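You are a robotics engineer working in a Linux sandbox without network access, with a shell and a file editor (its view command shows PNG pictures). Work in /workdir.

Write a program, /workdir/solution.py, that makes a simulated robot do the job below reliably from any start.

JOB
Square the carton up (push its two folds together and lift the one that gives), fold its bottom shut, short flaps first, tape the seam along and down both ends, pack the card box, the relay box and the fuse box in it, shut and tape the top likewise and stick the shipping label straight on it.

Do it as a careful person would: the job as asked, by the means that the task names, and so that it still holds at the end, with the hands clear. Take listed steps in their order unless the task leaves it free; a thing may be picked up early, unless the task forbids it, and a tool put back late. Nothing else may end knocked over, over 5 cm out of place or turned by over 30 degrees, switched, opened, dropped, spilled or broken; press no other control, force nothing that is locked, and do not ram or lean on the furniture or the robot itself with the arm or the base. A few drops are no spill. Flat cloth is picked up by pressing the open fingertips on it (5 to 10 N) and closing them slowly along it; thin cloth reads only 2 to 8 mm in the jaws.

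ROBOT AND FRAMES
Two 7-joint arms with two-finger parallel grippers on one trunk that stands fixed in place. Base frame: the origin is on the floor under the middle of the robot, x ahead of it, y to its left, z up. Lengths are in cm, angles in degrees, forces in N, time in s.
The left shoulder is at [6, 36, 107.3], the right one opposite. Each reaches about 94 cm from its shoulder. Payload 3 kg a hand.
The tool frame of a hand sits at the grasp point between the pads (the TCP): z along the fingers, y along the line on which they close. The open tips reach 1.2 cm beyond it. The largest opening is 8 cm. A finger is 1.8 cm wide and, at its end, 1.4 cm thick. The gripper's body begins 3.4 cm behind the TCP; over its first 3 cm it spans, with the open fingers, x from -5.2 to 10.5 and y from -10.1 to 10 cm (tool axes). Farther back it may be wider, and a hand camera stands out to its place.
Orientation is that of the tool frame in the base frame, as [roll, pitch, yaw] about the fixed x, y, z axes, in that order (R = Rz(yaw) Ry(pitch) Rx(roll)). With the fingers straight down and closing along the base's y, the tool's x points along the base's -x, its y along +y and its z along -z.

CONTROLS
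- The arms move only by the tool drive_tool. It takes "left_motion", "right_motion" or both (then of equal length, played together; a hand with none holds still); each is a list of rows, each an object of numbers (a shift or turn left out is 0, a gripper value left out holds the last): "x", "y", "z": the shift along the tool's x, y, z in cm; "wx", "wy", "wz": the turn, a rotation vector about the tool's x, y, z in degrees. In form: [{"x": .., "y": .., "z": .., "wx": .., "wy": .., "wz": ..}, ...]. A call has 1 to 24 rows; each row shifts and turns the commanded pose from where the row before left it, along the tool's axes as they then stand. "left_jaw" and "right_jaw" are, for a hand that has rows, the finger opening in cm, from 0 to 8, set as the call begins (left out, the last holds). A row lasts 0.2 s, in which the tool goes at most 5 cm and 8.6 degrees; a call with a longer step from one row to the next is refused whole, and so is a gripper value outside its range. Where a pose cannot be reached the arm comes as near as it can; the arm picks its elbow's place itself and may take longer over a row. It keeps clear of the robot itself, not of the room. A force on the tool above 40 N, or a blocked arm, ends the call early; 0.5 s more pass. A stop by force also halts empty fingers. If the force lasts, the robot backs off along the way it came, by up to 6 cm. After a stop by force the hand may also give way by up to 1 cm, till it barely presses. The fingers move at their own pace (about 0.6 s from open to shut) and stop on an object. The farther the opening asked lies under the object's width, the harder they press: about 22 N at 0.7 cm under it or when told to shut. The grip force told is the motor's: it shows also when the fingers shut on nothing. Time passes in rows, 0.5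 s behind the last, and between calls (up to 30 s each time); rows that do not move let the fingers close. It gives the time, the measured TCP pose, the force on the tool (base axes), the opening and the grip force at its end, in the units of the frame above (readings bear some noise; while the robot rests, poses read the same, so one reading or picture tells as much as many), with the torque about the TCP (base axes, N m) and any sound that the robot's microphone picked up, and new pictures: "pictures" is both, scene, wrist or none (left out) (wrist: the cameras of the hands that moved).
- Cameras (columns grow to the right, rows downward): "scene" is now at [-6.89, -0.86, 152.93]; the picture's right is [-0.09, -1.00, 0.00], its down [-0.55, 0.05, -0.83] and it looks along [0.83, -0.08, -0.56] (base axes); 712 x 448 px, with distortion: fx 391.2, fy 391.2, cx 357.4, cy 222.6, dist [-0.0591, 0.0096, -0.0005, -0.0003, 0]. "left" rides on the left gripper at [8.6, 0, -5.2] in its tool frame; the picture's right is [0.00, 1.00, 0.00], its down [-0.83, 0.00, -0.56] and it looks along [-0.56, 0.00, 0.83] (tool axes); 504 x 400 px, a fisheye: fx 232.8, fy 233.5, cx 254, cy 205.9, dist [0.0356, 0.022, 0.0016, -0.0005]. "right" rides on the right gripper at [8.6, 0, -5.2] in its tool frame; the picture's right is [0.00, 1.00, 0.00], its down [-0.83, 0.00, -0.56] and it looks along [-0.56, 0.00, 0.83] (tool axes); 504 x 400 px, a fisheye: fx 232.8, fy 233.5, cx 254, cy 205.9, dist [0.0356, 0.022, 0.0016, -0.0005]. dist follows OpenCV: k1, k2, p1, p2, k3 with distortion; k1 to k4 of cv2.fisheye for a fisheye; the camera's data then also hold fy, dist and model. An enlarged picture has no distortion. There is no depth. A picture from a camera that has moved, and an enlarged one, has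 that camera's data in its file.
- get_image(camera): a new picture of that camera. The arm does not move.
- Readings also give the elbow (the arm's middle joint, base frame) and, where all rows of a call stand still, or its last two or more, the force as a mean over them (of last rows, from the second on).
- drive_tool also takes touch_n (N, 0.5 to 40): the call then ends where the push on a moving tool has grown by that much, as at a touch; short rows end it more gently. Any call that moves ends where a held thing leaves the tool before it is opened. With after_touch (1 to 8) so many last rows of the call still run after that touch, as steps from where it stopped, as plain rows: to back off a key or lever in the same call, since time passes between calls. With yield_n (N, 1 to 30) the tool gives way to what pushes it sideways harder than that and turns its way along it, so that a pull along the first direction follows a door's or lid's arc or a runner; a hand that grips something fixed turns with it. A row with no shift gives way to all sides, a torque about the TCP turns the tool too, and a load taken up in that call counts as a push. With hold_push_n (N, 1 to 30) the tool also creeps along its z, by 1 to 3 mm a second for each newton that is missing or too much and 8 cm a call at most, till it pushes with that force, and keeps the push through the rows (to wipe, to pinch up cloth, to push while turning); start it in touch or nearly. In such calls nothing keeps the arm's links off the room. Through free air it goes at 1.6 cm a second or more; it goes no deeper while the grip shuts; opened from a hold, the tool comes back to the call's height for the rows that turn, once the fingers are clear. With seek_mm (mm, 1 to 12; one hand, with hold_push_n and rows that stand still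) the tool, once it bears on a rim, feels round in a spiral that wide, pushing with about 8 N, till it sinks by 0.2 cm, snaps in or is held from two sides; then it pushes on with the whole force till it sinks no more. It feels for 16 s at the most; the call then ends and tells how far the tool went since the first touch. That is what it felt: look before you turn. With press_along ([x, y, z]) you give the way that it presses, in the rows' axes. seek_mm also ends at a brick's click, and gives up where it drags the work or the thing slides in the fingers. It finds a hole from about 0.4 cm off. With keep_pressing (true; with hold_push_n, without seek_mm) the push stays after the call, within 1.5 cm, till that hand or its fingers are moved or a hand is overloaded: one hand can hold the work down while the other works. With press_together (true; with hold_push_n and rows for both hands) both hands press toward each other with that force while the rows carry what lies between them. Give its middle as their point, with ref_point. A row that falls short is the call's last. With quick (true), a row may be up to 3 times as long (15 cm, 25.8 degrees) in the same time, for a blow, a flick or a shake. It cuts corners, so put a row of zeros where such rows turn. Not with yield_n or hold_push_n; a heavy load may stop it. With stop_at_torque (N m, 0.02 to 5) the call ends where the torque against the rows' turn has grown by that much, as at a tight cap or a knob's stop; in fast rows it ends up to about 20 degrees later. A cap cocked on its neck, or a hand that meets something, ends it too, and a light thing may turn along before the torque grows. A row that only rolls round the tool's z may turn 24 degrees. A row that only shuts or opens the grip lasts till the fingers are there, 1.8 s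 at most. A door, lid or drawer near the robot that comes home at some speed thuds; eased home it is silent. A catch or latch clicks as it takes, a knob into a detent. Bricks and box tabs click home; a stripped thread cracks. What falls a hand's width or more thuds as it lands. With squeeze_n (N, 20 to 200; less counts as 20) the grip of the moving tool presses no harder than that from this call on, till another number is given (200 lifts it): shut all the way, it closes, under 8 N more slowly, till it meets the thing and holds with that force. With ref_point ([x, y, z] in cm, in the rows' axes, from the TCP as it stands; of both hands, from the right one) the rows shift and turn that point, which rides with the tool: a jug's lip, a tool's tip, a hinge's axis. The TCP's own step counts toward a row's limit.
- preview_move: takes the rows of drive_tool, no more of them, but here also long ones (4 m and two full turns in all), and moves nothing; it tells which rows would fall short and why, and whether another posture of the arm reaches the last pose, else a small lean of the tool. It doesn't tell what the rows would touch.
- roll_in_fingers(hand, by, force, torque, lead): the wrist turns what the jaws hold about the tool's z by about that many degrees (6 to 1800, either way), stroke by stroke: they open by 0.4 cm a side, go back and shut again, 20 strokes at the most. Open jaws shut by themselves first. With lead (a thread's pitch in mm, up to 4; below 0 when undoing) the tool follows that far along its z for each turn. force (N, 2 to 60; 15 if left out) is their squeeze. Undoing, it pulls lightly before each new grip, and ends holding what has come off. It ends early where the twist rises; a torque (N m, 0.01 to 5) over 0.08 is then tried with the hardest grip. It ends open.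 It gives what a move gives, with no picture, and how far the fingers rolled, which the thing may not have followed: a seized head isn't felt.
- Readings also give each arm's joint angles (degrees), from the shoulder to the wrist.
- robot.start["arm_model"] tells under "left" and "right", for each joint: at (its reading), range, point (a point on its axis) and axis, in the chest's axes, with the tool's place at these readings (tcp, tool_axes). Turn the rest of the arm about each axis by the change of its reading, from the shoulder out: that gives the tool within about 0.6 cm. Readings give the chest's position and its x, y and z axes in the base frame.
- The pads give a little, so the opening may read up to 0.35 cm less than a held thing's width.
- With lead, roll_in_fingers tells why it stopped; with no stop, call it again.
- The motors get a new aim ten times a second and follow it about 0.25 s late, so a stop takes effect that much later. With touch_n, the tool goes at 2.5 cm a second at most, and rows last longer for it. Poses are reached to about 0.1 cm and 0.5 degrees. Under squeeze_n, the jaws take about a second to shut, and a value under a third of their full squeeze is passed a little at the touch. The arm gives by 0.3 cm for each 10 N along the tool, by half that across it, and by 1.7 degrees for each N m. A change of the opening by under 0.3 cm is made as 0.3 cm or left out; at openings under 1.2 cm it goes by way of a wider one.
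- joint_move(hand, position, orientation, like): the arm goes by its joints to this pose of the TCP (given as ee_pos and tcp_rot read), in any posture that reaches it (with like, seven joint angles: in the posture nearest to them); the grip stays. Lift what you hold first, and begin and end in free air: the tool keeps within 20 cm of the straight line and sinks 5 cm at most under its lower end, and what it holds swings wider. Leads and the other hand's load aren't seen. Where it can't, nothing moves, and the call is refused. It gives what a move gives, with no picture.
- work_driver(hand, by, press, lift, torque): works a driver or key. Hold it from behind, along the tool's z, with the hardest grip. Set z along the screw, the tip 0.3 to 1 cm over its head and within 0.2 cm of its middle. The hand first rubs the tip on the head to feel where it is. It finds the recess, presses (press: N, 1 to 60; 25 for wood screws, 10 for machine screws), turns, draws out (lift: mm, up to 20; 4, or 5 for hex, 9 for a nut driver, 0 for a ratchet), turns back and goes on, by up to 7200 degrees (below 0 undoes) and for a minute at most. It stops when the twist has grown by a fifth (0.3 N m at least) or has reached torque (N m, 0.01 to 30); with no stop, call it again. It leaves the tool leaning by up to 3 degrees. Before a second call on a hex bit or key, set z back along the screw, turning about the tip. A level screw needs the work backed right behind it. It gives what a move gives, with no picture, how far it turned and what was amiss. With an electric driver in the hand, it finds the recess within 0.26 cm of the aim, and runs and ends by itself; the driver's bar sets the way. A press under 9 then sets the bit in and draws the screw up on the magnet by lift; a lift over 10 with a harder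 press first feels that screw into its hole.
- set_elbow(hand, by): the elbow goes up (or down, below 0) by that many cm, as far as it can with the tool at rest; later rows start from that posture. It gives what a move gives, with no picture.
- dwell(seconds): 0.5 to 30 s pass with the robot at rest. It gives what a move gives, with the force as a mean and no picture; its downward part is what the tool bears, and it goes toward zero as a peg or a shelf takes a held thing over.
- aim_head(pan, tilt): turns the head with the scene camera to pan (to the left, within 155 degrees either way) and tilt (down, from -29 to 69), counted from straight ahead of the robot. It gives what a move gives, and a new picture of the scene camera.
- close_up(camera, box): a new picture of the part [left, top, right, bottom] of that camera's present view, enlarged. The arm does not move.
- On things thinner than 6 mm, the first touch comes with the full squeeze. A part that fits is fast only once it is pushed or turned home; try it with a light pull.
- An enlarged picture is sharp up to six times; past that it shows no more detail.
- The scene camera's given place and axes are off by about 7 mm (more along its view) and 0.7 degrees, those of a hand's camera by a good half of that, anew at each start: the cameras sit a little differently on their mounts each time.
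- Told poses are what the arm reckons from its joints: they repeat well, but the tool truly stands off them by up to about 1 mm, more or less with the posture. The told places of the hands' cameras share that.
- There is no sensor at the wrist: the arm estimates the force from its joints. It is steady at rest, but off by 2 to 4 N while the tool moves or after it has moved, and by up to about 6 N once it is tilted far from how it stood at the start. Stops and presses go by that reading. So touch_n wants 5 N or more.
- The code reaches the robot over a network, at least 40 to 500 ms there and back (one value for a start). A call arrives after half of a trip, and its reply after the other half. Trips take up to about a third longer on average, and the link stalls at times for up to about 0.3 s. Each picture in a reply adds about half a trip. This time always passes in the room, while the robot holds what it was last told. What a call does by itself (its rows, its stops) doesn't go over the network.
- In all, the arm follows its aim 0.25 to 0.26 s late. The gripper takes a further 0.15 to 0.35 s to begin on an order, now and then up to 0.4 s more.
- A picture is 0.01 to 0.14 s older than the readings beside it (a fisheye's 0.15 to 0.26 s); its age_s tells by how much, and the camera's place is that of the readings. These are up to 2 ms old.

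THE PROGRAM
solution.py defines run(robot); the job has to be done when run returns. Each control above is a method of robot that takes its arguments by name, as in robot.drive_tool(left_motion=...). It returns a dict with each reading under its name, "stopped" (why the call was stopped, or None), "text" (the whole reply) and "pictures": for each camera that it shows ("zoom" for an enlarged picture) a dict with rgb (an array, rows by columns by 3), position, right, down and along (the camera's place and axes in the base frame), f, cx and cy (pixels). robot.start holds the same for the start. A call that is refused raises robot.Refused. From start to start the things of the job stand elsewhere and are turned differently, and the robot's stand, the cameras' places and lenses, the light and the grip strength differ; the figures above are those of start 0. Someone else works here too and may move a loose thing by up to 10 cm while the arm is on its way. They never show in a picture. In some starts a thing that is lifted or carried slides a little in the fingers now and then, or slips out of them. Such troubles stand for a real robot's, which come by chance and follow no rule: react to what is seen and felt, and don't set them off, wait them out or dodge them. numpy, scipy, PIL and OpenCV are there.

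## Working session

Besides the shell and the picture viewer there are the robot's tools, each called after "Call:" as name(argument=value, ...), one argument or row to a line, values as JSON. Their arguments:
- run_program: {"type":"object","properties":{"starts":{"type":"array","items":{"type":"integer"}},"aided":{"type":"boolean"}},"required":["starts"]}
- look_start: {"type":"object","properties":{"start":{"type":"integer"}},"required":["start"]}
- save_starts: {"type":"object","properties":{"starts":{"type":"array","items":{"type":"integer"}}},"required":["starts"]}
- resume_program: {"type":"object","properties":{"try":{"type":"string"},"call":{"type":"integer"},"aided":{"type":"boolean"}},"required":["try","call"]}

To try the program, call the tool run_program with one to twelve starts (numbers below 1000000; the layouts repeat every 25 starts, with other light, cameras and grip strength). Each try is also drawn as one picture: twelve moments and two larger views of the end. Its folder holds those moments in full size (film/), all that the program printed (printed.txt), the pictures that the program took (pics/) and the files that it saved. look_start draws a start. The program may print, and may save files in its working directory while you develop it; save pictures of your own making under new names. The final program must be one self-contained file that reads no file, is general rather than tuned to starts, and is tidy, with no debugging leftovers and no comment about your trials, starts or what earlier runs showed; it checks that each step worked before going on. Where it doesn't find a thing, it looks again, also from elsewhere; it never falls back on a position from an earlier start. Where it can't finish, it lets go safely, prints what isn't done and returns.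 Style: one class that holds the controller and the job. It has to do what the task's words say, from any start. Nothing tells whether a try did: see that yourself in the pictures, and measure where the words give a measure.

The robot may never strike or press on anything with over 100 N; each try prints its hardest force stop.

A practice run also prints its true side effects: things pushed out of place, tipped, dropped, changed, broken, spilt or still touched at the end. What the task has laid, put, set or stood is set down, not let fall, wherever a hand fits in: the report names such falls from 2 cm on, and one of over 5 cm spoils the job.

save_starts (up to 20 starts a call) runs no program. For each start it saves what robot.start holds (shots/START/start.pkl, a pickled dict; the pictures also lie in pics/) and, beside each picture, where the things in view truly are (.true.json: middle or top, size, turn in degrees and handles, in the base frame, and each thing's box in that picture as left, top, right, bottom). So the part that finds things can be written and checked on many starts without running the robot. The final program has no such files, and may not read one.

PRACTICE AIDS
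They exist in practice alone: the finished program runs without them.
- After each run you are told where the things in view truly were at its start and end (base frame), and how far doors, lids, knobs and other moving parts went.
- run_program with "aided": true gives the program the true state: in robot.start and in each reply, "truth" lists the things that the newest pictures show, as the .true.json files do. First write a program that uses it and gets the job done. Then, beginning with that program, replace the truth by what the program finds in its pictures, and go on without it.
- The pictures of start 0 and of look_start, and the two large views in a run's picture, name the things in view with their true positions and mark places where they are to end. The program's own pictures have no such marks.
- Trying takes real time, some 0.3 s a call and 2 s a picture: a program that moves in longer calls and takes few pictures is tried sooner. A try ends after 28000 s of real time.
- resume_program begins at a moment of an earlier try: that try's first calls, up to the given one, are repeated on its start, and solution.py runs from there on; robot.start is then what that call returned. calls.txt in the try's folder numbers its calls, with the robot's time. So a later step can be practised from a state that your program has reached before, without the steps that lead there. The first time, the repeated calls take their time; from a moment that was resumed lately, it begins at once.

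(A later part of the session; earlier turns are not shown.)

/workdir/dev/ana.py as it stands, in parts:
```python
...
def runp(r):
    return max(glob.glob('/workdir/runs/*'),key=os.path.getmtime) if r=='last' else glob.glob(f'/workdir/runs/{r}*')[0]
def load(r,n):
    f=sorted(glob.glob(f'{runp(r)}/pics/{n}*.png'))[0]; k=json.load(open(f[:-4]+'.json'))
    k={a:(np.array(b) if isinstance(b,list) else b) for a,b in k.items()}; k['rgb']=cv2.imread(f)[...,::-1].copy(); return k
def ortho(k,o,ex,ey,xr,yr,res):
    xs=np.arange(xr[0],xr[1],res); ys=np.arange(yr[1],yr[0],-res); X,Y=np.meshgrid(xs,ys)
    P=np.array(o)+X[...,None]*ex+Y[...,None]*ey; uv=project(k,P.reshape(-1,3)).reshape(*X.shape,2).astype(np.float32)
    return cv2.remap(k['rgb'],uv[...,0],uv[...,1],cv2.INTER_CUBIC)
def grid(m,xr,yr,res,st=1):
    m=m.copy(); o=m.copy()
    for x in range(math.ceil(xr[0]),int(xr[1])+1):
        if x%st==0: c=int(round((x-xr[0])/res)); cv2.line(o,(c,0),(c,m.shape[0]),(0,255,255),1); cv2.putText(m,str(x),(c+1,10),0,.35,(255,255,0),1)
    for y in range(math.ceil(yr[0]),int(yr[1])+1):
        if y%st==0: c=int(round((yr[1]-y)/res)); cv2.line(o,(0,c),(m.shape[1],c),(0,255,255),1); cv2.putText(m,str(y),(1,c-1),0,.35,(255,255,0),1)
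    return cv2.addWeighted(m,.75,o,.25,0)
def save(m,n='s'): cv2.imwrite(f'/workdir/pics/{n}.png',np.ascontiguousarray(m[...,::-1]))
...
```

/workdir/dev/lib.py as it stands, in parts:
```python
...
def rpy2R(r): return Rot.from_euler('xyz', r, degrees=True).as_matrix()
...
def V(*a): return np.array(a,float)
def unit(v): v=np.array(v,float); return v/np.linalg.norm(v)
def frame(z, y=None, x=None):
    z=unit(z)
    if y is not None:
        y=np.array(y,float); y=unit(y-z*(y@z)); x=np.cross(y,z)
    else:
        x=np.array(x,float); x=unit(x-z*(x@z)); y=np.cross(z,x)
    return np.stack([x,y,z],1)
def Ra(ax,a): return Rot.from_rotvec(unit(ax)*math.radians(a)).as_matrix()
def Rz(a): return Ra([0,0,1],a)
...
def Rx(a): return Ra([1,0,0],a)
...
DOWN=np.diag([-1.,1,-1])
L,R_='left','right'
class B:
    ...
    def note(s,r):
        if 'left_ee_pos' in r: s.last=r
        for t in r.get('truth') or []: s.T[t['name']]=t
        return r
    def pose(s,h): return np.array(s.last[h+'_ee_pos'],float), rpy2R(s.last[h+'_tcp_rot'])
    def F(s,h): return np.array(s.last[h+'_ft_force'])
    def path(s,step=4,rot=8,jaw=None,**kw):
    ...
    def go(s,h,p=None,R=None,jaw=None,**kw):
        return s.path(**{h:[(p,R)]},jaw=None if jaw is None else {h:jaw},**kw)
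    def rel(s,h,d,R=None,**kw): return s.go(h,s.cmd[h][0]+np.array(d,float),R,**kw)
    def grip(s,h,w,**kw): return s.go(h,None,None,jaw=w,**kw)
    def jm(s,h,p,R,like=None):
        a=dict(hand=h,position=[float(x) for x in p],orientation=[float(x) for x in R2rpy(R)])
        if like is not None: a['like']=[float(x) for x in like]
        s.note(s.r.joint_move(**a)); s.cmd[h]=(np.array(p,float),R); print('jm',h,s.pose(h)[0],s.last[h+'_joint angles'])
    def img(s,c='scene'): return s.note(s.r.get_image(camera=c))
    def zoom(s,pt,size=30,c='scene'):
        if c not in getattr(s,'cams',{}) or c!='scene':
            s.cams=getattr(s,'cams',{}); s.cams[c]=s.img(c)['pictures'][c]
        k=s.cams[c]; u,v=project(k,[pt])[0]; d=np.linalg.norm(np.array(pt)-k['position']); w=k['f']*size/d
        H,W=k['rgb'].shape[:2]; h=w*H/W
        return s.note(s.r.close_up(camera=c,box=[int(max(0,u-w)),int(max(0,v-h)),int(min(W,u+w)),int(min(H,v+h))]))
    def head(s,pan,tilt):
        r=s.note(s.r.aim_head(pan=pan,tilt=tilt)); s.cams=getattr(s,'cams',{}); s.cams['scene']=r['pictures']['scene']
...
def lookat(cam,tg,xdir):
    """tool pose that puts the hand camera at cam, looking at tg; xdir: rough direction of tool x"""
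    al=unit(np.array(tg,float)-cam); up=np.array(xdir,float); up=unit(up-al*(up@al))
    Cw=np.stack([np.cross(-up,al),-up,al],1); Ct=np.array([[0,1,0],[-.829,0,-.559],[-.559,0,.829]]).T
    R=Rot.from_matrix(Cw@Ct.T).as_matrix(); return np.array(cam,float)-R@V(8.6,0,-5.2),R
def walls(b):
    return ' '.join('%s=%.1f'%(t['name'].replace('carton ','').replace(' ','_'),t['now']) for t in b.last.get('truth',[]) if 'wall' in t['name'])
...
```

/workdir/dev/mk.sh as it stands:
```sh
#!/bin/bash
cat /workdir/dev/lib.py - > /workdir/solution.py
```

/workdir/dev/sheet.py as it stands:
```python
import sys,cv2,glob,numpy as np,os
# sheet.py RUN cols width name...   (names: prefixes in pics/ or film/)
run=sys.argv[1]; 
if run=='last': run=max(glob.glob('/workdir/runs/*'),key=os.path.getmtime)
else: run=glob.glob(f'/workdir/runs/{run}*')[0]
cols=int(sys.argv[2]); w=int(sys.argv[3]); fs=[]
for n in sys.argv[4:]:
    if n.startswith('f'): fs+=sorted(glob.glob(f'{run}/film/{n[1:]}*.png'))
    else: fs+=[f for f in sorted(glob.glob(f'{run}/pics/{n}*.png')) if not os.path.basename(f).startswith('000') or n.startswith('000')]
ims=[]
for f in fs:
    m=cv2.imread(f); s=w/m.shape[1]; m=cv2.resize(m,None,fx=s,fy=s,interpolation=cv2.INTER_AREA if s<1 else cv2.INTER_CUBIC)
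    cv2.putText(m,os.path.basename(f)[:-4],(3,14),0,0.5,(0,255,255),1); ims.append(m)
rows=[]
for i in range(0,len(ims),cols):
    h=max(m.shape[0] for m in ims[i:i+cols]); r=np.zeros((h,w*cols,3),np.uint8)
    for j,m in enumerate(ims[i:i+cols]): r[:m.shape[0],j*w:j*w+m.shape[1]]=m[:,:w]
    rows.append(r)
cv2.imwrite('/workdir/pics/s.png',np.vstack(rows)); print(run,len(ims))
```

```bash
cd /workdir
dev/mk.sh <<'E'
def edgepose(y,z,t,side,X):
    "pose whose leading tip edge is at (X,y,z); side=+1 left hand; t tilt, tips leading"
    R=Rx(-side*t)@Rz(-side*90)@DOWN
    return V(X,y,z)-R@V(-.9,0,1.2),R
def run(robot):
    b=B(robot); b.v=False
    b.head(-12,42)
    Rg=Rz(4)@DOWN
    b.path(left=[([68.3,5,90],Rg),([68.3,5,76.4],Rg)],right=[([72,-45,90],Rz(90)@DOWN)],jaw={L:8,R_:5})
    b.grip(L,5); b.path(left=[([68.3,5,85],Rg),([68,35,85],Rg),([68,35,76.5],Rg)]); b.grip(L,8); b.rel(L,[0,0,10]); 
    X=72
    b.path(left=[edgepose(0,84,0,1,X)],jaw={L:5})
    print('n',robot._n)
    for tl,zl,tr,zr,who in ((8,74.3,8,75.05,R_),(0,74.1,0,74.1,L)):
        print('CONFIG',tl,tr)
        b.path(left=[edgepose(0,76,tl,1,X),edgepose(0,zl,tl,1,X),edgepose(-1.5,zl,tl,1,X)],right=[edgepose(-44,76,tr,-1,X),edgepose(-44,zr,tr,-1,X),edgepose(-42.7,zr,tr,-1,X)],step=1.5)
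        for i in range(14):
            f=-b.F(R_)[1]
            print(b.pose(L)[0],b.pose(R_)[0],b.F(L),b.F(R_),walls(b))
            if f>27 or b.last['stopped']: break
            b.rel(R_,[0,.25,0],step=.3,pictures='wrist')
        for dz in (.2,.3,.5,1,1):
            b.rel(who,[0,0.03*(1 if who==R_ else -1),dz],step=.3,pictures='wrist'); print(dz,b.pose(L)[0],b.pose(R_)[0],b.F(L),b.F(R_),walls(b))
            if b.last['stopped']: break
        b.rel(who,[0,0,-3],step=.5)
        b.path(left=[edgepose(0,zl,tl,1,X),edgepose(0,78,tl,1,X)],right=[edgepose(-44,zr,tr,-1,X),edgepose(-44,78,tr,-1,X)],step=1)
E
```

```text
(no output)
```

Call:
run_program(
  starts=[10],
  aided=true,
)

```text
start 10: the program ran to its end; ended at 69 s after 48 calls; force stops 0; side effects: none; picture: runs/008_start10/film.png
truly, at the start (base frame, cm): carton middle [73.8, -13.5, 74.2], turned -90.0 degrees; card box middle [68.3, 5.0, 75.8], turned 4.0 degrees; carton inside top [69.3, -13.5, 82.8], turned -90.0 degrees; relay box middle [65.6, 23.7, 75.4], turned 89.0 degrees; fuse box middle [79.4, 20.5, 75.6], turned 2.0 degrees; shipping label middle [86.8, 11.0, 81.5], turned -90.0 degrees; carton back bottom flap middle [64.4, -30.5, 75.2], turned to 0.0 degrees (shut 90.0, open 0.0); carton right bottom flap middle [64.8, -34.0, 74.5], turned to -0.0 degrees (shut 90.0, open 0.0); carton back wall middle [73.8, -30.5, 75.2], turned to 178.0 degrees (shut 90.0, open 0.0); carton front bottom flap middle [64.4, -13.5, 74.2], turned to 0.0 degrees (shut 90.0, open 0.0); carton left bottom flap middle [64.8, -10.0, 74.9], turned to 0.0 degrees (shut 90.0, open 0.0); carton left wall middle [73.8, -10.0, 74.9], turned to 2.0 degrees (shut 90.0, open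 0.0); carton back top flap middle [83.2, -30.5, 75.2], turned to 0.0 degrees (shut 90.0, open 0.0); carton front top flap middle [83.2, -13.5, 74.2], turned to 0.0 degrees (shut 90.0, open 0.0); carton left top flap middle [82.8, -10.0, 74.9], turned to 0.0 degrees (shut 90.0, open 0.0); red tape gun middle [75.7, -55.6, 76.9], turned 10.0 degrees
truly, at the end (base frame, cm): carton middle [73.8, -12.5, 74.2], turned -90.0 degrees; card box middle [68.0, 35.0, 75.8], turned 4.0 degrees; carton inside top [69.4, -12.6, 82.8], turned -90.0 degrees; relay box middle [65.6, 23.7, 75.4], turned 89.0 degrees; fuse box middle [79.4, 20.5, 75.6], turned 2.0 degrees; carton left wall middle [73.8, -9.0, 74.9], turned to 2.0 degrees (shut 90.0, open 0.0); carton right wall middle [74.0, -33.1, 74.5], turned to 2.0 degrees (shut 90.0, open 0.0); carton left bottom flap middle [64.8, -9.1, 74.9], turned to 0.0 degrees (shut 90.0, open 0.0); red tape gun middle [75.7, -55.6, 76.9], turned 10.0 degrees; carton right bottom flap middle [65.0, -33.1, 74.5], turned to 0.0 degrees (shut 90.0, open 0.0); carton back wall middle [73.9, -29.5, 75.2], turned to 178.0 degrees (shut 90.0, open 0.0); carton left top flap middle [82.8, -9.0, 74.9], turned to 0.0 degrees (shut 90.0, open 0.0); carton right top flap middle [82.9, -33.0, 74.5], turned to -0.0 degrees (shut 90.0, open 0.0); carton back bottom flap middle [64.5, -29.6, 75.2], turned to 0.0 degrees (shut 90.0, open 0.0); carton front bottom flap middle [64.4, -12.6, 74.2], turned to 0.1 degrees (shut 90.0, open 0.0); carton front top flap middle [83.2, -12.5, 74.2], turned to 0.0 degrees (shut 90.0, open 0.0)
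truly, parts that move: carton back bottom flap turns from 90 (shut) to 0 (open) degrees: 0 at the start, 0 to 0 on the way, 0 at the end; carton right bottom flap turns from 90 (shut) to 0 (open) degrees: -0 at the start, -0 to -0 on the way, 0 at the end; carton back wall turns from 90 (shut) to 0 (open) degrees: 178 at the start, 165.7 to 178 on the way, 178 at the end; carton front bottom flap turns from 90 (shut) to 0 (open) degrees: 0 at the start, 0 to 0.1 on the way, 0.1 at the end; carton left bottom flap turns from 90 (shut) to 0 (open) degrees: 0 at the start, 0 to 0 on the way, 0 at the end; carton left wall turns from 90 (shut) to 0 (open) degrees: 2 at the start, 2 to 14.3 on the way, 2 at the end; carton back top flap turns from 90 (shut) to 0 (open) degrees: 0 at the start, 0 to 0 on the way, 0 at the end; carton front top flap turns from 90 (shut) to 0 (open) degrees: 0 at the start, 0 to 0 on the way, 0 at the end
] [ 72.04 -41.83  78.5 ] [-4.5 27.1  2.5] [ -0.3 -24.4   1.5] left_wall=10.7 right_wall=10.7 back_wall=169.3
1 [72.34  0.83 75.33] [ 72.07 -41.62  79.58] [-3.2 26.7  2.5] [  0.  -22.1   2.7] left_wall=14.3 right_wall=14.3 back_wall=165.7
CONFIG 0 0
[71.97 -0.65 75.25] [ 71.98 -43.63  75.31] [0.8 2.  0.3] [-0.2  0.2  0.1] left_wall=2.0 right_wall=2.0 back_wall=178.0
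[71.99 -0.63 75.28] [ 71.92 -43.43  75.32] [ 0.8  2.5 -0.3] [ 0.2 -2.  -0.5] left_wall=2.0 right_wall=2.0 back_wall=178.0
[72.03 -0.53 75.23] [ 72.   -43.3   75.35] [ 1.1  5.  -1.1] [-0.3 -5.7 -1. ] left_wall=2.0 right_wall=2.0 back_wall=178.0
[72.06 -0.4  75.23] [ 71.99 -43.18  75.36] [ 0.9  6.2 -0.5] [ 0.1 -8.1 -0.8] left_wall=2.0 right_wall=2.0 back_wall=178.0
[72.08 -0.31 75.25] [ 71.96 -43.07  75.37] [ 1.3  9.2 -0.6] [  0.1 -10.   -1. ] left_wall=2.0 right_wall=2.0 back_wall=178.0
[72.15 -0.16 75.25] [ 71.98 -42.91  75.38] [ 1.1 10.8 -0.3] [  0.5 -12.3  -1.5] left_wall=2.0 right_wall=2.0 back_wall=178.0
[72.18 -0.05 75.23] [ 71.91 -42.81  75.37] [ 1.5 12.9 -0.2] [ -0.3 -14.5  -1.5] left_wall=2.0 right_wall=2.0 back_wall=178.0
[72.19  0.03 75.26] [ 71.87 -42.73  75.37] [ 1.5 15.2 -0.4] [  0.4 -16.8  -1.4] left_wall=2.0 right_wall=2.0 back_wall=178.0
[72.21  0.16 75.25] [ 71.86 -42.58  75.38] [ 1.4 17.3 -0.5] [  0.6 -19.1  -1. ] left_wall=2.0 right_wall=2.0 back_wall=178.0
[72.25  0.25 75.23] [ 71.89 -42.51  75.39] [ 1.3 19.  -0.1] [  0.7 -20.3  -0.7] left_wall=2.0 right_wall=2.0 back_wall=178.0
[72.31  0.37 75.25] [ 71.94 -42.38  75.43] [ 1.5 21.3  0.1] [ -0.2 -23.1  -0.6] left_wall=2.1 right_wall=2.1 back_wall=177.9
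[72.31  0.47 75.24] [ 71.91 -42.27  75.39] [ 1.  22.7  0.6] [  0.7 -25.9   0.4] left_wall=2.0 right_wall=2.0 back_wall=178.0
[72.36  0.59 75.28] [ 71.86 -42.16  75.39] [ 1.  24.5  1.1] [  0.3 -27.4  -0.6] left_wall=2.1 right_wall=2.1 back_wall=177.9
0.2 [72.34  0.64 75.33] [ 71.91 -42.1   75.4 ] [ 1.5 25.2 -1.2] [  0.7 -26.4  -0.7] left_wall=2.1 right_wall=2.1 back_wall=177.9
0.3 [72.34  0.63 75.57] [ 71.91 -42.09  75.39] [ 1.2 25.5 -2.9] [  0.9 -26.7  -0.8] left_wall=2.6 right_wall=2.6 back_wall=177.4
0.5 [72.28  0.62 76.07] [ 71.9  -42.09  75.38] [ 3.1 26.7 -2.6] [  1.1 -26.6  -1. ] left_wall=3.8 right_wall=3.8 back_wall=176.2
1 [72.31  0.56 77.18] [ 71.89 -42.11  75.37] [ 0.2 27.  -2.4] [ -0.1 -26.5  -1.1] left_wall=6.4 right_wall=6.4 back_wall=173.6
1 [72.33  0.48 78.18] [ 71.91 -42.1   75.37] [ 1.3 25.  -1.7] [  0.7 -26.7  -1.3] left_wall=8.9 right_wall=8.9 back_wall=171.1
```

```bash
cd /workdir; cat $(ls -td runs/*|head -1)/printed.txt | cut -c1-200 | head -22
```

```text
n 8
CONFIG 8 8
[71.95 -0.48 75.33] [ 72.02 -43.76  76.16] [ 2.1  2.4 -0.4] [ 1.   0.3 -0.3] left_wall=2.0 back_wall=178.0
[71.94 -0.48 75.33] [ 72.05 -43.57  76.15] [1.9 2.2 0. ] [ 0.3 -1.3 -0.2] left_wall=2.0 right_wall=2.0 back_wall=178.0
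[71.96 -0.37 75.33] [ 71.96 -43.43  76.18] [1.  3.6 0. ] [ 0.6 -4.3 -0.8] left_wall=2.0 right_wall=2.0 back_wall=178.0
[72.03 -0.27 75.32] [ 71.97 -43.32  76.19] [0.7 6.  0.5] [ 0.9 -6.3 -0.6] left_wall=2.0 right_wall=2.0 back_wall=178.0
[72.11 -0.14 75.33] [ 72.01 -43.19  76.15] [2.  7.2 0.2] [ 1.  -8.9 -1. ] left_wall=2.0 right_wall=2.0 back_wall=178.0
[72.14  0.   75.36] [ 71.96 -43.04  76.22] [ 1.3 10.3  0.6] [  1.2 -11.5  -1.1] left_wall=2.0 right_wall=2.0 back_wall=178.0
[72.17  0.07 75.35] [ 72.   -42.93  76.21] [ 1.5 12.8  0.9] [  0.9 -13.4  -1.5] left_wall=2.0 right_wall=2.0 back_wall=178.0
[72.19  0.2  75.34] [ 71.98 -42.83  76.21] [ 1.1 14.3  0.2] [  0.9 -15.2  -1.3] left_wall=2.0 right_wall=2.0 back_wall=178.0
[72.23  0.32 75.33] [ 72.01 -42.69  76.22] [ 0.8 16.7  1.3] [  0.9 -17.1  -1.2] left_wall=2.1 right_wall=2.1 back_wall=177.9
[72.26  0.43 75.36] [ 71.96 -42.53  76.24] [-0.1 19.5  2.3] [  1.  -17.3  -1.1] left_wall=2.9 right_wall=2.9 back_wall=177.1
[72.28  0.5  75.33] [ 71.99 -42.47  76.27] [ 0.  20.8  1.9] [  0.7 -20.9  -0.9] left_wall=3.1 right_wall=3.1 back_wall=176.9
[72.32  0.58 75.33] [ 71.94 -42.35  76.31] [-1.1 22.7  2.1] [  0.8 -22.8  -0.8] left_wall=3.2 right_wall=3.2 back_wall=176.8
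[72.32  0.67 75.36] [ 71.99 -42.25  76.35] [-1.9 23.7  1.6] [  0.3 -25.1  -0.8] left_wall=3.3 right_wall=3.3 back_wall=176.7
[72.34  0.74 75.34] [ 71.97 -42.18  76.37] [-1.9 24.9  1.9] [ -0.2 -28.2  -0.8] left_wall=3.4 right_wall=3.4 back_wall=176.6
0.2 [72.34  0.78 75.34] [ 72.01 -42.15  76.53] [-3.4 25.8  1.8] [  0.2 -27.9  -0.8] left_wall=3.9 right_wall=3.9 back_wall=176.1
0.3 [72.34  0.82 75.33] [ 71.99 -42.06  76.83] [-2.1 25.9  1.9] [ -0.9 -28.2  -0.8] left_wall=5.0 right_wall=5.0 back_wall=175.0
0.5 [72.34  0.83 75.33] [ 72.02 -42.    77.37] [-2.6 26.2  2. ] [ -0.5 -27.9  -0.1] left_wall=6.7 right_wall=6.7 back_wall=173.3
1 [72.34  0.83 75.33] [ 72.04 -41.83  78.5 ] [-4.5 27.1  2.5] [ -0.3 -24.4   1.5] left_wall=10.7 right_wall=10.7 back_wall=169.3
1 [72.34  0.83 75.33] [ 72.07 -41.62  79.58] [-3.2 26.7  2.5] [  0.  -22.1   2.7] left_wall=14.3 right_wall=14.3 back_wall=165.7
CONFIG 0 0
```

```bash
cd /workdir
dev/mk.sh <<'E'
def run(robot):
    b=B(robot); b.v=True
    p=V(55,-15,105)
    b.path(left=[([45,40,110],DOWN)],right=[(p,DOWN)])
    b.jm(L,*lookat(p+V(0,45,6),p+V(0,0,6),[0,0,1])); b.zoom(p+V(-2,0,9),17,L)
    b.go(R_,p,Rz(90)@DOWN); b.zoom(p+V(0,0,9),17,L)
    b.go(R_,p,Rz(-90)@DOWN,jaw=0); b.zoom(p+V(0,0,9),17,L)
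    b.zoom(p+V(0,0,1),5,L)
    b.go(R_,p,Ra([1,0,0],90)@Rz(0)@DOWN,jaw=8); b.zoom(p+V(-2,0,0),14,L)
E
```

```text
(no output)
```

Call:
run_program(
  starts=[10],
)

```text
start 10: the program crashed; ended at 2 s after 2 calls; force stops 0; side effects: none; picture: runs/009_start10/film.png
truly, at the start (base frame, cm): carton middle [73.8, -13.5, 74.2], turned -90.0 degrees; card box middle [68.3, 5.0, 75.8], turned 4.0 degrees; carton inside top [69.3, -13.5, 82.8], turned -90.0 degrees; relay box middle [65.6, 23.7, 75.4], turned 89.0 degrees; fuse box middle [79.4, 20.5, 75.6], turned 2.0 degrees; shipping label middle [86.8, 11.0, 81.5], turned -90.0 degrees; carton back bottom flap middle [64.4, -30.5, 75.2], turned to 0.0 degrees (shut 90.0, open 0.0); carton right bottom flap middle [64.8, -34.0, 74.5], turned to -0.0 degrees (shut 90.0, open 0.0); carton back wall middle [73.8, -30.5, 75.2], turned to 178.0 degrees (shut 90.0, open 0.0); carton front bottom flap middle [64.4, -13.5, 74.2], turned to 0.0 degrees (shut 90.0, open 0.0); carton left bottom flap middle [64.8, -10.0, 74.9], turned to 0.0 degrees (shut 90.0, open 0.0); carton left wall middle [73.8, -10.0, 74.9], turned to 2.0 degrees (shut 90.0, open 0.0); carton back top flap middle [83.2, -30.5, 75.2], turned to 0.0 degrees (shut 90.0, open 0.0); carton front top flap middle [83.2, -13.5, 74.2], turned to 0.0 degrees (shut 90.0, open 0.0); carton left top flap middle [82.8, -10.0, 74.9], turned to 0.0 degrees (shut 90.0, open 0.0); red tape gun middle [75.7, -55.6, 76.9], turned 10.0 degrees
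truly, at the end (base frame, cm): carton middle [73.8, -13.5, 74.2], turned -90.0 degrees; card box middle [68.3, 5.0, 75.8], turned 4.0 degrees; carton inside top [69.3, -13.5, 82.8], turned -90.0 degrees; relay box middle [65.6, 23.7, 75.4], turned 89.0 degrees; fuse box middle [79.4, 20.5, 75.6], turned 2.0 degrees; shipping label middle [86.8, 11.0, 81.5], turned -90.0 degrees; carton left bottom flap middle [64.8, -10.0, 74.9], turned to 0.0 degrees (shut 90.0, open 0.0); carton front bottom flap middle [64.4, -13.5, 74.2], turned to 0.0 degrees (shut 90.0, open 0.0); carton back bottom flap middle [64.4, -30.5, 75.2], turned to 0.0 degrees (shut 90.0, open 0.0); carton left wall middle [73.8, -10.0, 74.9], turned to 2.0 degrees (shut 90.0, open 0.0); carton right bottom flap middle [64.8, -34.0, 74.5], turned to -0.0 degrees (shut 90.0, open 0.0); carton back wall middle [73.8, -30.5, 75.2], turned to 178.0 degrees (shut 90.0, open 0.0); carton left top flap middle [82.8, -10.0, 74.9], turned to 0.0 degrees (shut 90.0, open 0.0); carton front top flap middle [83.2, -13.5, 74.2], turned to 0.0 degrees (shut 90.0, open 0.0); carton back top flap middle [83.2, -30.5, 75.2], turned to 0.0 degrees (shut 90.0, open 0.0)
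truly, parts that move: carton back bottom flap turns from 90 (shut) to 0 (open) degrees: 0 at the start, 0 to 0 on the way, 0 at the end; carton right bottom flap turns from 90 (shut) to 0 (open) degrees: -0 at the start, -0 to -0 on the way, -0 at the end; carton back wall turns from 90 (shut) to 0 (open) degrees: 178 at the start, 178 to 178 on the way, 178 at the end; carton front bottom flap turns from 90 (shut) to 0 (open) degrees: 0 at the start, 0 to 0 on the way, 0 at the end; carton left bottom flap turns from 90 (shut) to 0 (open) degrees: 0 at the start, 0 to 0 on the way, 0 at the end; carton left wall turns from 90 (shut) to 0 (open) degrees: 2 at the start, 2 to 2 on the way, 2 at the end; carton back top flap turns from 90 (shut) to 0 (open) degrees: 0 at the start, 0 to 0 on the way, 0 at the end; carton front top flap turns from 90 (shut) to 0 (open) degrees: 0 at the start, 0 to 0 on the way, 0 at the end
#2 l at [ 44.97  39.95 110.03] err [-0.03 -0.05  0.03] 0.2 F [ 1.4  0.1 -0.2] M [-0.1, 0.07, 0.08] w 8.0 0.1
#2 r at [ 55.01 -15.01 105.  ] err [ 0.01 -0.01  0.  ] 0.2 F [ 1.1 -0.4 -0.9] M [0.08, -0.05, -0.09] w 8.0 0.0
Traceback (most recent call last):
  File "solution.py", line 118, in run
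    b.jm(L,*lookat(p+V(0,45,6),p+V(0,0,6),[0,0,1])); b.zoom(p+V(-2,0,9),17,L)
    ~~~~^^^^^^^^^^^^^^^^^^^^^^^^^^^^^^^^^^^^^^^^^^^
  File "solution.py", line 79, in jm
    s.note(s.r.joint_move(**a)); s.cmd[h]=(np.array(p,float),R); print('jm',h,s.pose(h)[0],s.last[h+'_joint angles'])
           ~~~~~~~~~~~~~~^^^^^
Refused: it found no way there; nothing moved
```

```bash
cd /workdir; python3 - <<'E'
import sys; sys.path.insert(0,'/workdir/dev')
from ana import *
fs=sorted(os.path.basename(f)[:3] for f in glob.glob(runp('last')+'/pics/*zoom.png')); print(fs)
p=V(55,-15,105); o=[]
xr,yr=(-13,13),(-3,23)
for i,n in enumerate(fs[:3]):
    k=load('last',n+'_zoom'); o.append(grid(ortho(k,p,V(-1,0,0),V(0,0,1),xr,yr,.04),xr,yr,.04))
k=load('last',fs[4]+'_zoom'); yr=(-13,13); o.append(grid(ortho(k,p+V(0,-4,0),V(-1,0,0),V(0,0,1),xr,yr,.04),xr,yr,.04))
save(np.vstack([np.hstack(o[:2]),np.hstack(o[2:])]))
E
```

```text
[]Traceback (most recent call last):
  File "<stdin>", line 8, in <module>
IndexError: list index out of range
```

View /workdir/pics/s.png

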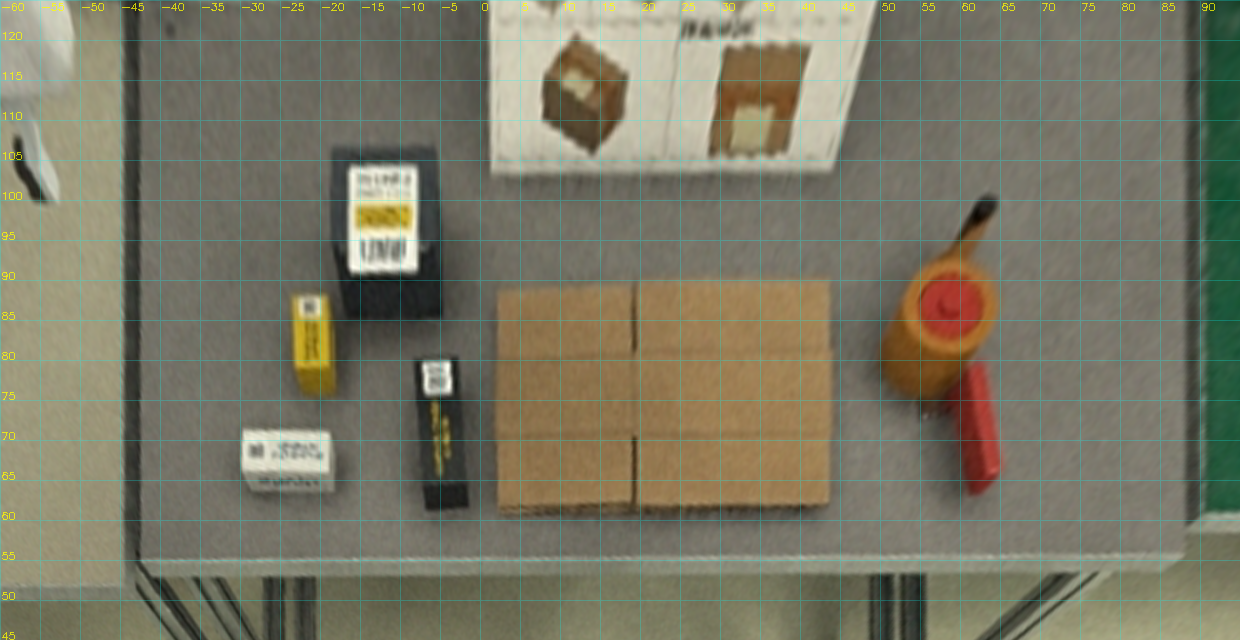

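```bash
cd /workdir; dev/mk.sh <<'E'
def run(robot):
    b=B(robot); b.v=True
    p=V(56,-8,112)
    b.path(left=[([45,50,110],DOWN)],right=[(p,DOWN)])
    b.head(-8,28)
    a=unit(p+V(0,0,3)-b.cams['scene']['position']); z=unit(V(0,0,-1)+a*a[2]); s=np.cross(a,z)
    b.go(R_,p,frame(z,x=-s)); b.zoom(p-z*8,24)
    print('POSE',b.last['right_ee_pos'],b.last['right_tcp_rot'])
    b.go(R_,p,frame(z,x=a),jaw=0); b.zoom(p-z*8,24)
    print('POSE',b.last['right_ee_pos'],b.last['right_tcp_rot'])
    b.go(R_,p,frame(z,x=-s)); 
    b.go(R_,p,frame(z,x=-a),jaw=8); b.zoom(p-z*8,24)
    print('POSE',b.last['right_ee_pos'],b.last['right_tcp_rot'])
E
```

```text
(no output)
```

Call:
run_program(
  starts=[10],
  aided=true,
)

```text
start 10: the program ran to its end; ended at 18 s after 9 calls; force stops 0; side effects: none; picture: runs/010_start10/film.png
truly, at the start (base frame, cm): carton middle [73.8, -13.5, 74.2], turned -90.0 degrees; card box middle [68.3, 5.0, 75.8], turned 4.0 degrees; carton inside top [69.3, -13.5, 82.8], turned -90.0 degrees; relay box middle [65.6, 23.7, 75.4], turned 89.0 degrees; fuse box middle [79.4, 20.5, 75.6], turned 2.0 degrees; shipping label middle [86.8, 11.0, 81.5], turned -90.0 degrees; carton back bottom flap middle [64.4, -30.5, 75.2], turned to 0.0 degrees (shut 90.0, open 0.0); carton right bottom flap middle [64.8, -34.0, 74.5], turned to -0.0 degrees (shut 90.0, open 0.0); carton back wall middle [73.8, -30.5, 75.2], turned to 178.0 degrees (shut 90.0, open 0.0); carton front bottom flap middle [64.4, -13.5, 74.2], turned to 0.0 degrees (shut 90.0, open 0.0); carton left bottom flap middle [64.8, -10.0, 74.9], turned to 0.0 degrees (shut 90.0, open 0.0); carton left wall middle [73.8, -10.0, 74.9], turned to 2.0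 degrees (shut 90.0, open 0.0); carton back top flap middle [83.2, -30.5, 75.2], turned to 0.0 degrees (shut 90.0, open 0.0); carton front top flap middle [83.2, -13.5, 74.2], turned to 0.0 degrees (shut 90.0, open 0.0); carton left top flap middle [82.8, -10.0, 74.9], turned to 0.0 degrees (shut 90.0, open 0.0); red tape gun middle [75.7, -55.6, 76.9], turned 10.0 degrees
truly, at the end (base frame, cm): carton middle [73.8, -13.5, 74.2], turned -90.0 degrees; card box middle [68.3, 5.0, 75.8], turned 4.0 degrees; carton inside top [69.3, -13.5, 82.8], turned -90.0 degrees; relay box middle [65.6, 23.7, 75.4], turned 89.0 degrees; fuse box middle [79.4, 20.5, 75.6], turned 2.0 degrees; shipping label middle [86.8, 11.0, 81.5], turned -90.0 degrees; carton left bottom flap middle [64.8, -10.0, 74.9], turned to 0.0 degrees (shut 90.0, open 0.0); carton front bottom flap middle [64.4, -13.5, 74.2], turned to 0.0 degrees (shut 90.0, open 0.0); carton left wall middle [73.8, -10.0, 74.9], turned to 2.0 degrees (shut 90.0, open 0.0); carton back bottom flap middle [64.4, -30.5, 75.2], turned to 0.0 degrees (shut 90.0, open 0.0)
truly, parts that move: carton back bottom flap turns from 90 (shut) to 0 (open) degrees: 0 at the start, 0 to 0 on the way, 0 at the end; carton right bottom flap turns from 90 (shut) to 0 (open) degrees: -0 at the start, -0 to -0 on the way, -0 at the end; carton back wall turns from 90 (shut) to 0 (open) degrees: 178 at the start, 178 to 178 on the way, 178 at the end; carton front bottom flap turns from 90 (shut) to 0 (open) degrees: 0 at the start, 0 to 0 on the way, 0 at the end; carton left bottom flap turns from 90 (shut) to 0 (open) degrees: 0 at the start, 0 to 0 on the way, 0 at the end; carton left wall turns from 90 (shut) to 0 (open) degrees: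 2 at the start, 2 to 2 on the way, 2 at the end; carton back top flap turns from 90 (shut) to 0 (open) degrees: 0 at the start, 0 to 0 on the way, 0 at the end; carton front top flap turns from 90 (shut) to 0 (open) degrees: 0 at the start, 0 to 0 on the way, 0 at the end
#2 l at [ 45.    49.98 110.02] err [ 0.   -0.02  0.02] 0.2 F [ 1.7  0.6 -0.5] M [-0.08, 0.1, -0.02] w 8.0 0.1
#2 r at [ 55.98  -7.99 112.04] err [-0.02  0.01  0.04] 0.3 F [ 1.  -0.3 -0.6] M [-0.08, 0.08, 0.08] w 8.0 0.1
#4 r at [ 55.94  -8.   112.  ] err [-0.06  0.    0.  ] 0.2 F [-0.2  0.   0.4] M [0.01, -0.02, 0.1] w 8.0 0.1
POSE [55.94, -8.0, 112.0] [148.3, 0.1, -95.9]
#6 r at [ 55.93  -7.99 112.08] err [-0.07  0.01  0.08] 0.2 F [-0.2  0.4 -0.5] M [-0.17, 0.04, 0.16] w 0.0 23.2
POSE [55.93, -7.99, 112.08] [-179.8, 31.5, -5.9]
#8 r at [ 55.94  -7.94 112.07] err [-0.06  0.06  0.07] 0.2 F [ 0.3  0.4 -0.4] M [-0.09, 0.03, 0.27] w 0.0 22.6
#9 r at [ 55.98  -7.96 112.04] err [-0.02  0.04  0.04] 0.3 F [0.1 0.  0.2] M [-0.21, -0.1, -0.05] w 8.0 0.0
POSE [55.98, -7.96, 112.04] [-179.7, -31.6, 173.6]
```

```bash
cd /workdir; python3 - <<'E'
import sys; sys.path.insert(0,'/workdir/dev')
from ana import *
fs=sorted(os.path.basename(f)[:3] for f in glob.glob(runp('last')+'/pics/*zoom.png')); print(fs)
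ps=[eval(l[5:].replace('] [','],[')) for l in open(runp('last')+'/printed.txt') if l.startswith('POSE')]
o=[]; xr,yr=(-13,13),(-3,23)
for i,n in enumerate(fs[:2]):
    k=load('last',n+'_zoom'); R=rpy2R(ps[i][1]); o.append(grid(ortho(k,ps[i][0],R[:,0 if i==0 else 1],-R[:,2],xr,yr,.035),xr,yr,.035))
save(np.hstack(o))
E
```

```text
['004', '007', '011']
```

View /workdir/pics/s.png

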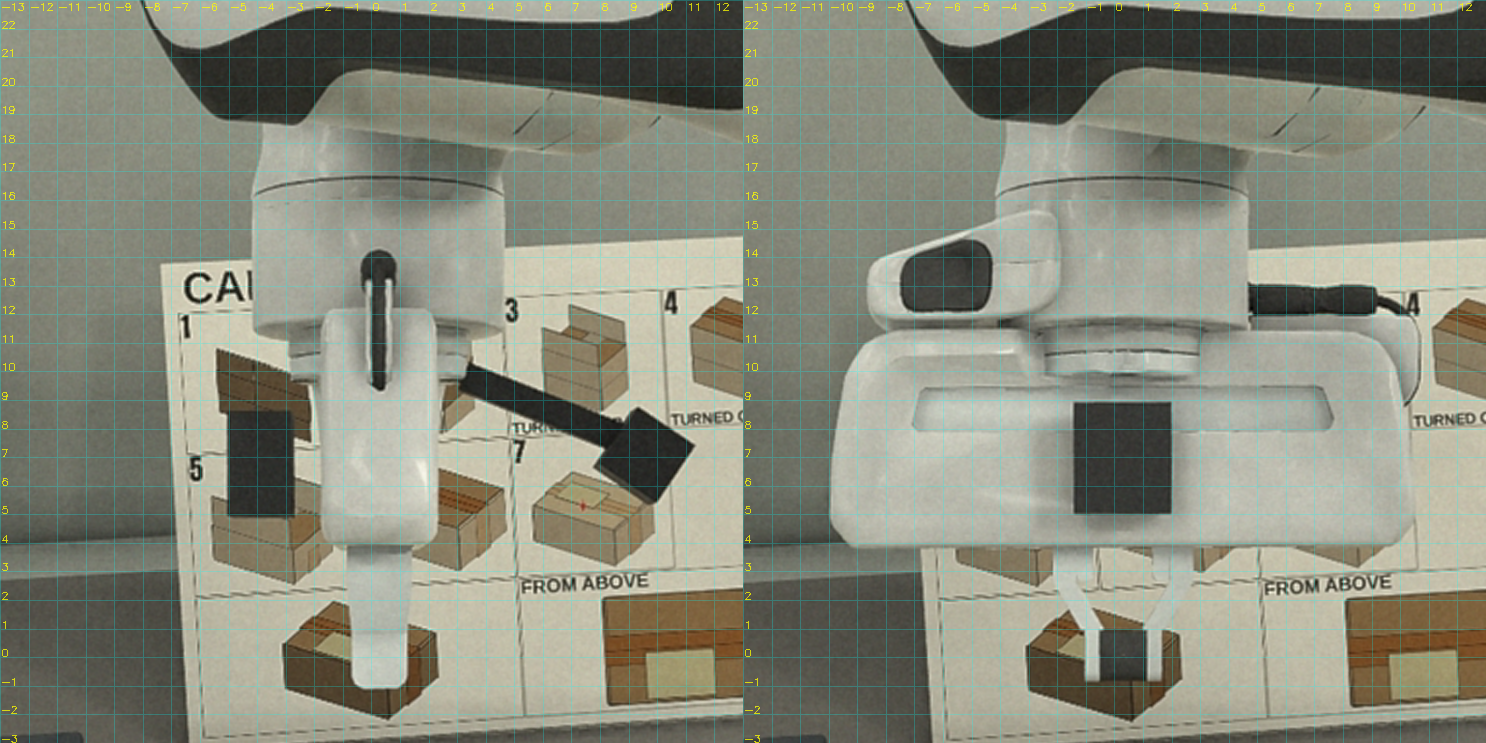

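```bash
cd /workdir
cat >> dev/lib.py <<'E'
def edgepose(y,z,t,side,X):
    "pose whose leading tip edge is at (X,y,z); side=+1 left hand; t tilt, tips leading"
    R=Rx(-side*t)@Rz(-side*90)@DOWN
    return V(X,y,z)-R@V(-.9,0,1.2),R
E
sed -n 26,28p runs/008_start10/calls.txt
dev/mk.sh <<'E'
def run(robot):
    b=B(robot); b.v=False; X=72
    print(walls(b),b.pose(R_)[0])
    def rp(th,dn):
        t=math.radians(th); return edgepose(-25.5-17*math.cos(t)-.35*math.sin(t),74.35+17*math.sin(t)-.35*math.cos(t)-dn,8,-1,X)
    b.cmd[L]=edgepose(-1.5,74.3,8,1,X); b.cmd[R_]=(b.cmd[R_][0]+V(0,1.1,0),b.cmd[R_][1])
    def show(s): print(s,b.pose(L)[0],b.pose(R_)[0],b.F(L),b.F(R_),walls(b))
    th0=14
    for th,dn,tl in ((22,0,8),(30,.2,8),(45,.6,8),(60,1,15),(75,1,28),(90,1,28),(105,1,28),(120,1,28)):
        b.path(right=[rp((th+th0)/2,dn),rp(th,dn)],left=[edgepose(-1.5,74.3+.015*tl,tl,1,X)],step=1.5,pictures='both'); show(th); th0=th
    for th in (105,90,75,60):
        b.path(right=[rp(th,1)],step=1.5,pictures='both'); show(th)
    b.note(robot.dwell(seconds=10)); b.img('right'); show('dwell')
E
```

```text
26 39.5 s drive_tool
27 41.5 s drive_tool
28 43.9 s drive_tool
```

Call:
resume_program(
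  try="008_start10",
  call=27,
  aided=true,
)

```text
start 10: the program ran to its end; ended at 73 s after 14 calls; force stops 1, the hardest at 52 N; side effects: sp carton back is still touched; picture: runs/011_start10/film.png
truly, at the start (base frame, cm): carton middle [73.8, -13.5, 74.2], turned -90.0 degrees; card box middle [68.3, 5.0, 75.8], turned 4.0 degrees; carton inside top [69.3, -13.5, 82.8], turned -90.0 degrees; relay box middle [65.6, 23.7, 75.4], turned 89.0 degrees; fuse box middle [79.4, 20.5, 75.6], turned 2.0 degrees; shipping label middle [86.8, 11.0, 81.5], turned -90.0 degrees; carton back bottom flap middle [64.4, -30.5, 75.2], turned to 0.0 degrees (shut 90.0, open 0.0); carton right bottom flap middle [64.8, -34.0, 74.5], turned to -0.0 degrees (shut 90.0, open 0.0); carton back wall middle [73.8, -30.5, 75.2], turned to 178.0 degrees (shut 90.0, open 0.0); carton front bottom flap middle [64.4, -13.5, 74.2], turned to 0.0 degrees (shut 90.0, open 0.0); carton left bottom flap middle [64.8, -10.0, 74.9], turned to 0.0 degrees (shut 90.0, open 0.0); carton left wall middle [73.8, -10.0, 74.9], turned to 2.0 degrees (shut 90.0, open 0.0); carton back top flap middle [83.2, -30.5, 75.2], turned to 0.0 degrees (shut 90.0, open 0.0); carton front top flap middle [83.2, -13.5, 74.2], turned to 0.0 degrees (shut 90.0, open 0.0); carton left top flap middle [82.8, -10.0, 74.9], turned to 0.0 degrees (shut 90.0, open 0.0); red tape gun middle [75.7, -55.6, 76.9], turned 10.0 degrees
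truly, at the end (base frame, cm): carton middle [74.2, -17.3, 74.2], turned -89.0 degrees; card box middle [68.0, 35.0, 75.8], turned 4.0 degrees; relay box middle [65.6, 23.7, 75.4], turned 89.0 degrees; fuse box middle [79.4, 20.5, 75.6], turned 2.0 degrees; carton left wall middle [74.0, -6.6, 82.8], turned to 79.8 degrees (shut 90.0, open 0.0); carton right wall middle [74.5, -30.9, 82.7], turned to 79.8 degrees (shut 90.0, open 0.0); carton back wall middle [74.3, -20.2, 91.3], turned to 100.2 degrees (shut 90.0, open 0.0); carton left bottom flap middle [65.0, -6.7, 82.8], turned to -0.9 degrees (shut 90.0, open 0.0); carton right bottom flap middle [65.5, -31.1, 82.7], turned to 0.0 degrees (shut 90.0, open 0.0); carton back bottom flap middle [64.9, -20.4, 91.2], turned to 1.5 degrees (shut 90.0, open 0.0); carton left top flap middle [83.0, -6.4, 82.8], turned to 0.0 degrees (shut 90.0, open 0.0); carton right top flap middle [83.5, -30.7, 82.7], turned to 0.0 degrees (shut 90.0, open 0.0); carton back top flap middle [83.7, -20.0, 91.3], turned to 0.0 degrees (shut 90.0, open 0.0); carton front bottom flap middle [64.8, -17.5, 74.2], turned to 0.5 degrees (shut 90.0, open 0.0); carton front top flap middle [83.6, -17.1, 74.2], turned to 0.1 degrees (shut 90.0, open 0.0); label feeder middle [89.4, 11.0, 77.7], turned -90.0 degrees
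truly, parts that move: carton back bottom flap turns from 90 (shut) to 0 (open) degrees: 0 at the start, 0 to 3.4 on the way, 1.5 at the end; carton right bottom flap turns from 90 (shut) to 0 (open) degrees: -0 at the start, -0 to -0 on the way, 0 at the end; carton back wall turns from 90 (shut) to 0 (open) degrees: 178 at the start, 45 to 178 on the way, 100.2 at the end; carton front bottom flap turns from 90 (shut) to 0 (open) degrees: 0 at the start, 0 to 0.5 on the way, 0.5 at the end; carton left bottom flap turns from 90 (shut) to 0 (open) degrees: 0 at the start, -0.9 to 0 on the way, -0.9 at the end; carton left wall turns from 90 (shut) to 0 (open) degrees: 2 at the start, 2 to 135 on the way, 79.8 at the end; carton back top flap turns from 90 (shut) to 0 (open) degrees: 0 at the start, 0 to 0 on the way, 0 at the end; carton front top flap turns from 90 (shut) to 0 (open) degrees: 0 at the start, 0 to 0.1 on the way, 0.1 at the end
left_wall=3.4 back_wall=176.6 [ 71.94 -42.1   76.38]
22 [72.06 -0.05 75.34] [ 72.04 -42.26  81.28] [ 0.9 10.6 -2. ] [ 0.3 -8.3 -0.9] left_wall=16.4 right_wall=16.4 back_wall=163.6
30 [72.05 -0.13 75.34] [ 71.99 -41.27  83.3 ] [ 1.   9.5 -1.7] [ 0.4 -7.5 -0.1] left_wall=27.9 right_wall=27.9 back_wall=152.1
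45 [72.06 -0.05 75.34] [ 72.05 -38.76  86.82] [ 1.8 10.3 -2.1] [ -1.1 -10.4   4.5] left_wall=42.6 right_wall=42.6 back_wall=137.4
60 [72.06  0.06 75.44] [ 72.07 -35.41  89.59] [ 1.8 10.8 -2. ] [ -1.2 -10.1  11.4] left_wall=58.0 right_wall=58.0 back_wall=122.0
75 [72.08  0.2  75.49] [ 72.07 -31.23  91.56] [0.7 8.7 1.4] [-3.2 -7.  13.8] left_wall=74.7 right_wall=74.7 back_wall=105.3
90 [72.31  0.68 75.52] [ 72.09 -26.9   92.38] [ 0.3 17.7  1.7] [-0.5 -9.1 14.6] left_wall=91.4 right_wall=91.4 back_wall=88.6
105 [72.06 -0.06 75.5 ] [ 71.97 -22.26  91.05] [1.6 6.5 2.7] [ 1.3 -5.4  0.5] left_wall=127.3 right_wall=127.3 back_wall=52.7
120 [72.38  0.64 75.61] [ 72.17 -19.68  89.63] [ 1.6 19.9 -3.1] [  0.  -33.8  -0.1] right_wall=135.0 left_wall=135.0 back_wall=45.0
105 [72.03 -0.06 75.51] [ 71.95 -22.04  91.17] [2.  5.9 2. ] [ 0.9  1.  -0.4] left_wall=121.2 right_wall=121.2 back_wall=58.8
90 [71.99 -0.1  75.51] [ 72.07 -26.28  92.56] [2.5 6.1 2.7] [ 1.1  4.2 18. ] left_wall=100.5 right_wall=100.5 back_wall=79.5
75 [71.92 -0.11 75.51] [ 72.18 -31.03  92.76] [3.1 5.  2.4] [-2.6 -2.3 35.5] left_wall=84.4 right_wall=84.4 back_wall=95.6
STOP stopped in row 2 (right hand): the force on the tool passed its limit at 52 N (the readings are from after the stop); the commanded pose is now the measured one
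   > stops so far: 1, the hardest at 52 N
   > stopped in row 2 (right hand): the force on the tool passed its limit at 52 N (the readings are from after the stop); the commanded pose is now the measured one
60 [71.97 -0.13 75.51] [ 72.32 -31.67  92.72] [2.3 2.7 1.3] [-0.3 -0.7  4. ] left_wall=79.7 right_wall=79.7 back_wall=100.3
dwell [71.98 -0.13 75.52] [ 72.31 -31.62  92.73] [2.3 1.6 2.1] [0.  0.2 3.5] left_wall=79.8 right_wall=79.8 back_wall=100.2
```

```bash
cd /workdir; cat $(ls -td runs/*|head -1)/printed.txt | cut -c1-200 | head -5; python3 dev/sheet.py last 4 380 '*scene'
```

```text
left_wall=3.4 back_wall=176.6 [ 71.94 -42.1   76.38]
22 [72.06 -0.05 75.34] [ 72.04 -42.26  81.28] [ 0.9 10.6 -2. ] [ 0.3 -8.3 -0.9] left_wall=16.4 right_wall=16.4 back_wall=163.6
30 [72.05 -0.13 75.34] [ 71.99 -41.27  83.3 ] [ 1.   9.5 -1.7] [ 0.4 -7.5 -0.1] left_wall=27.9 right_wall=27.9 back_wall=152.1
45 [72.06 -0.05 75.34] [ 72.05 -38.76  86.82] [ 1.8 10.3 -2.1] [ -1.1 -10.4   4.5] left_wall=42.6 right_wall=42.6 back_wall=137.4
60 [72.06  0.06 75.44] [ 72.07 -35.41  89.59] [ 1.8 10.8 -2. ] [ -1.2 -10.1  11.4] left_wall=58.0 right_wall=58.0 back_wall=122.0
/workdir/runs/011_start10 12
```

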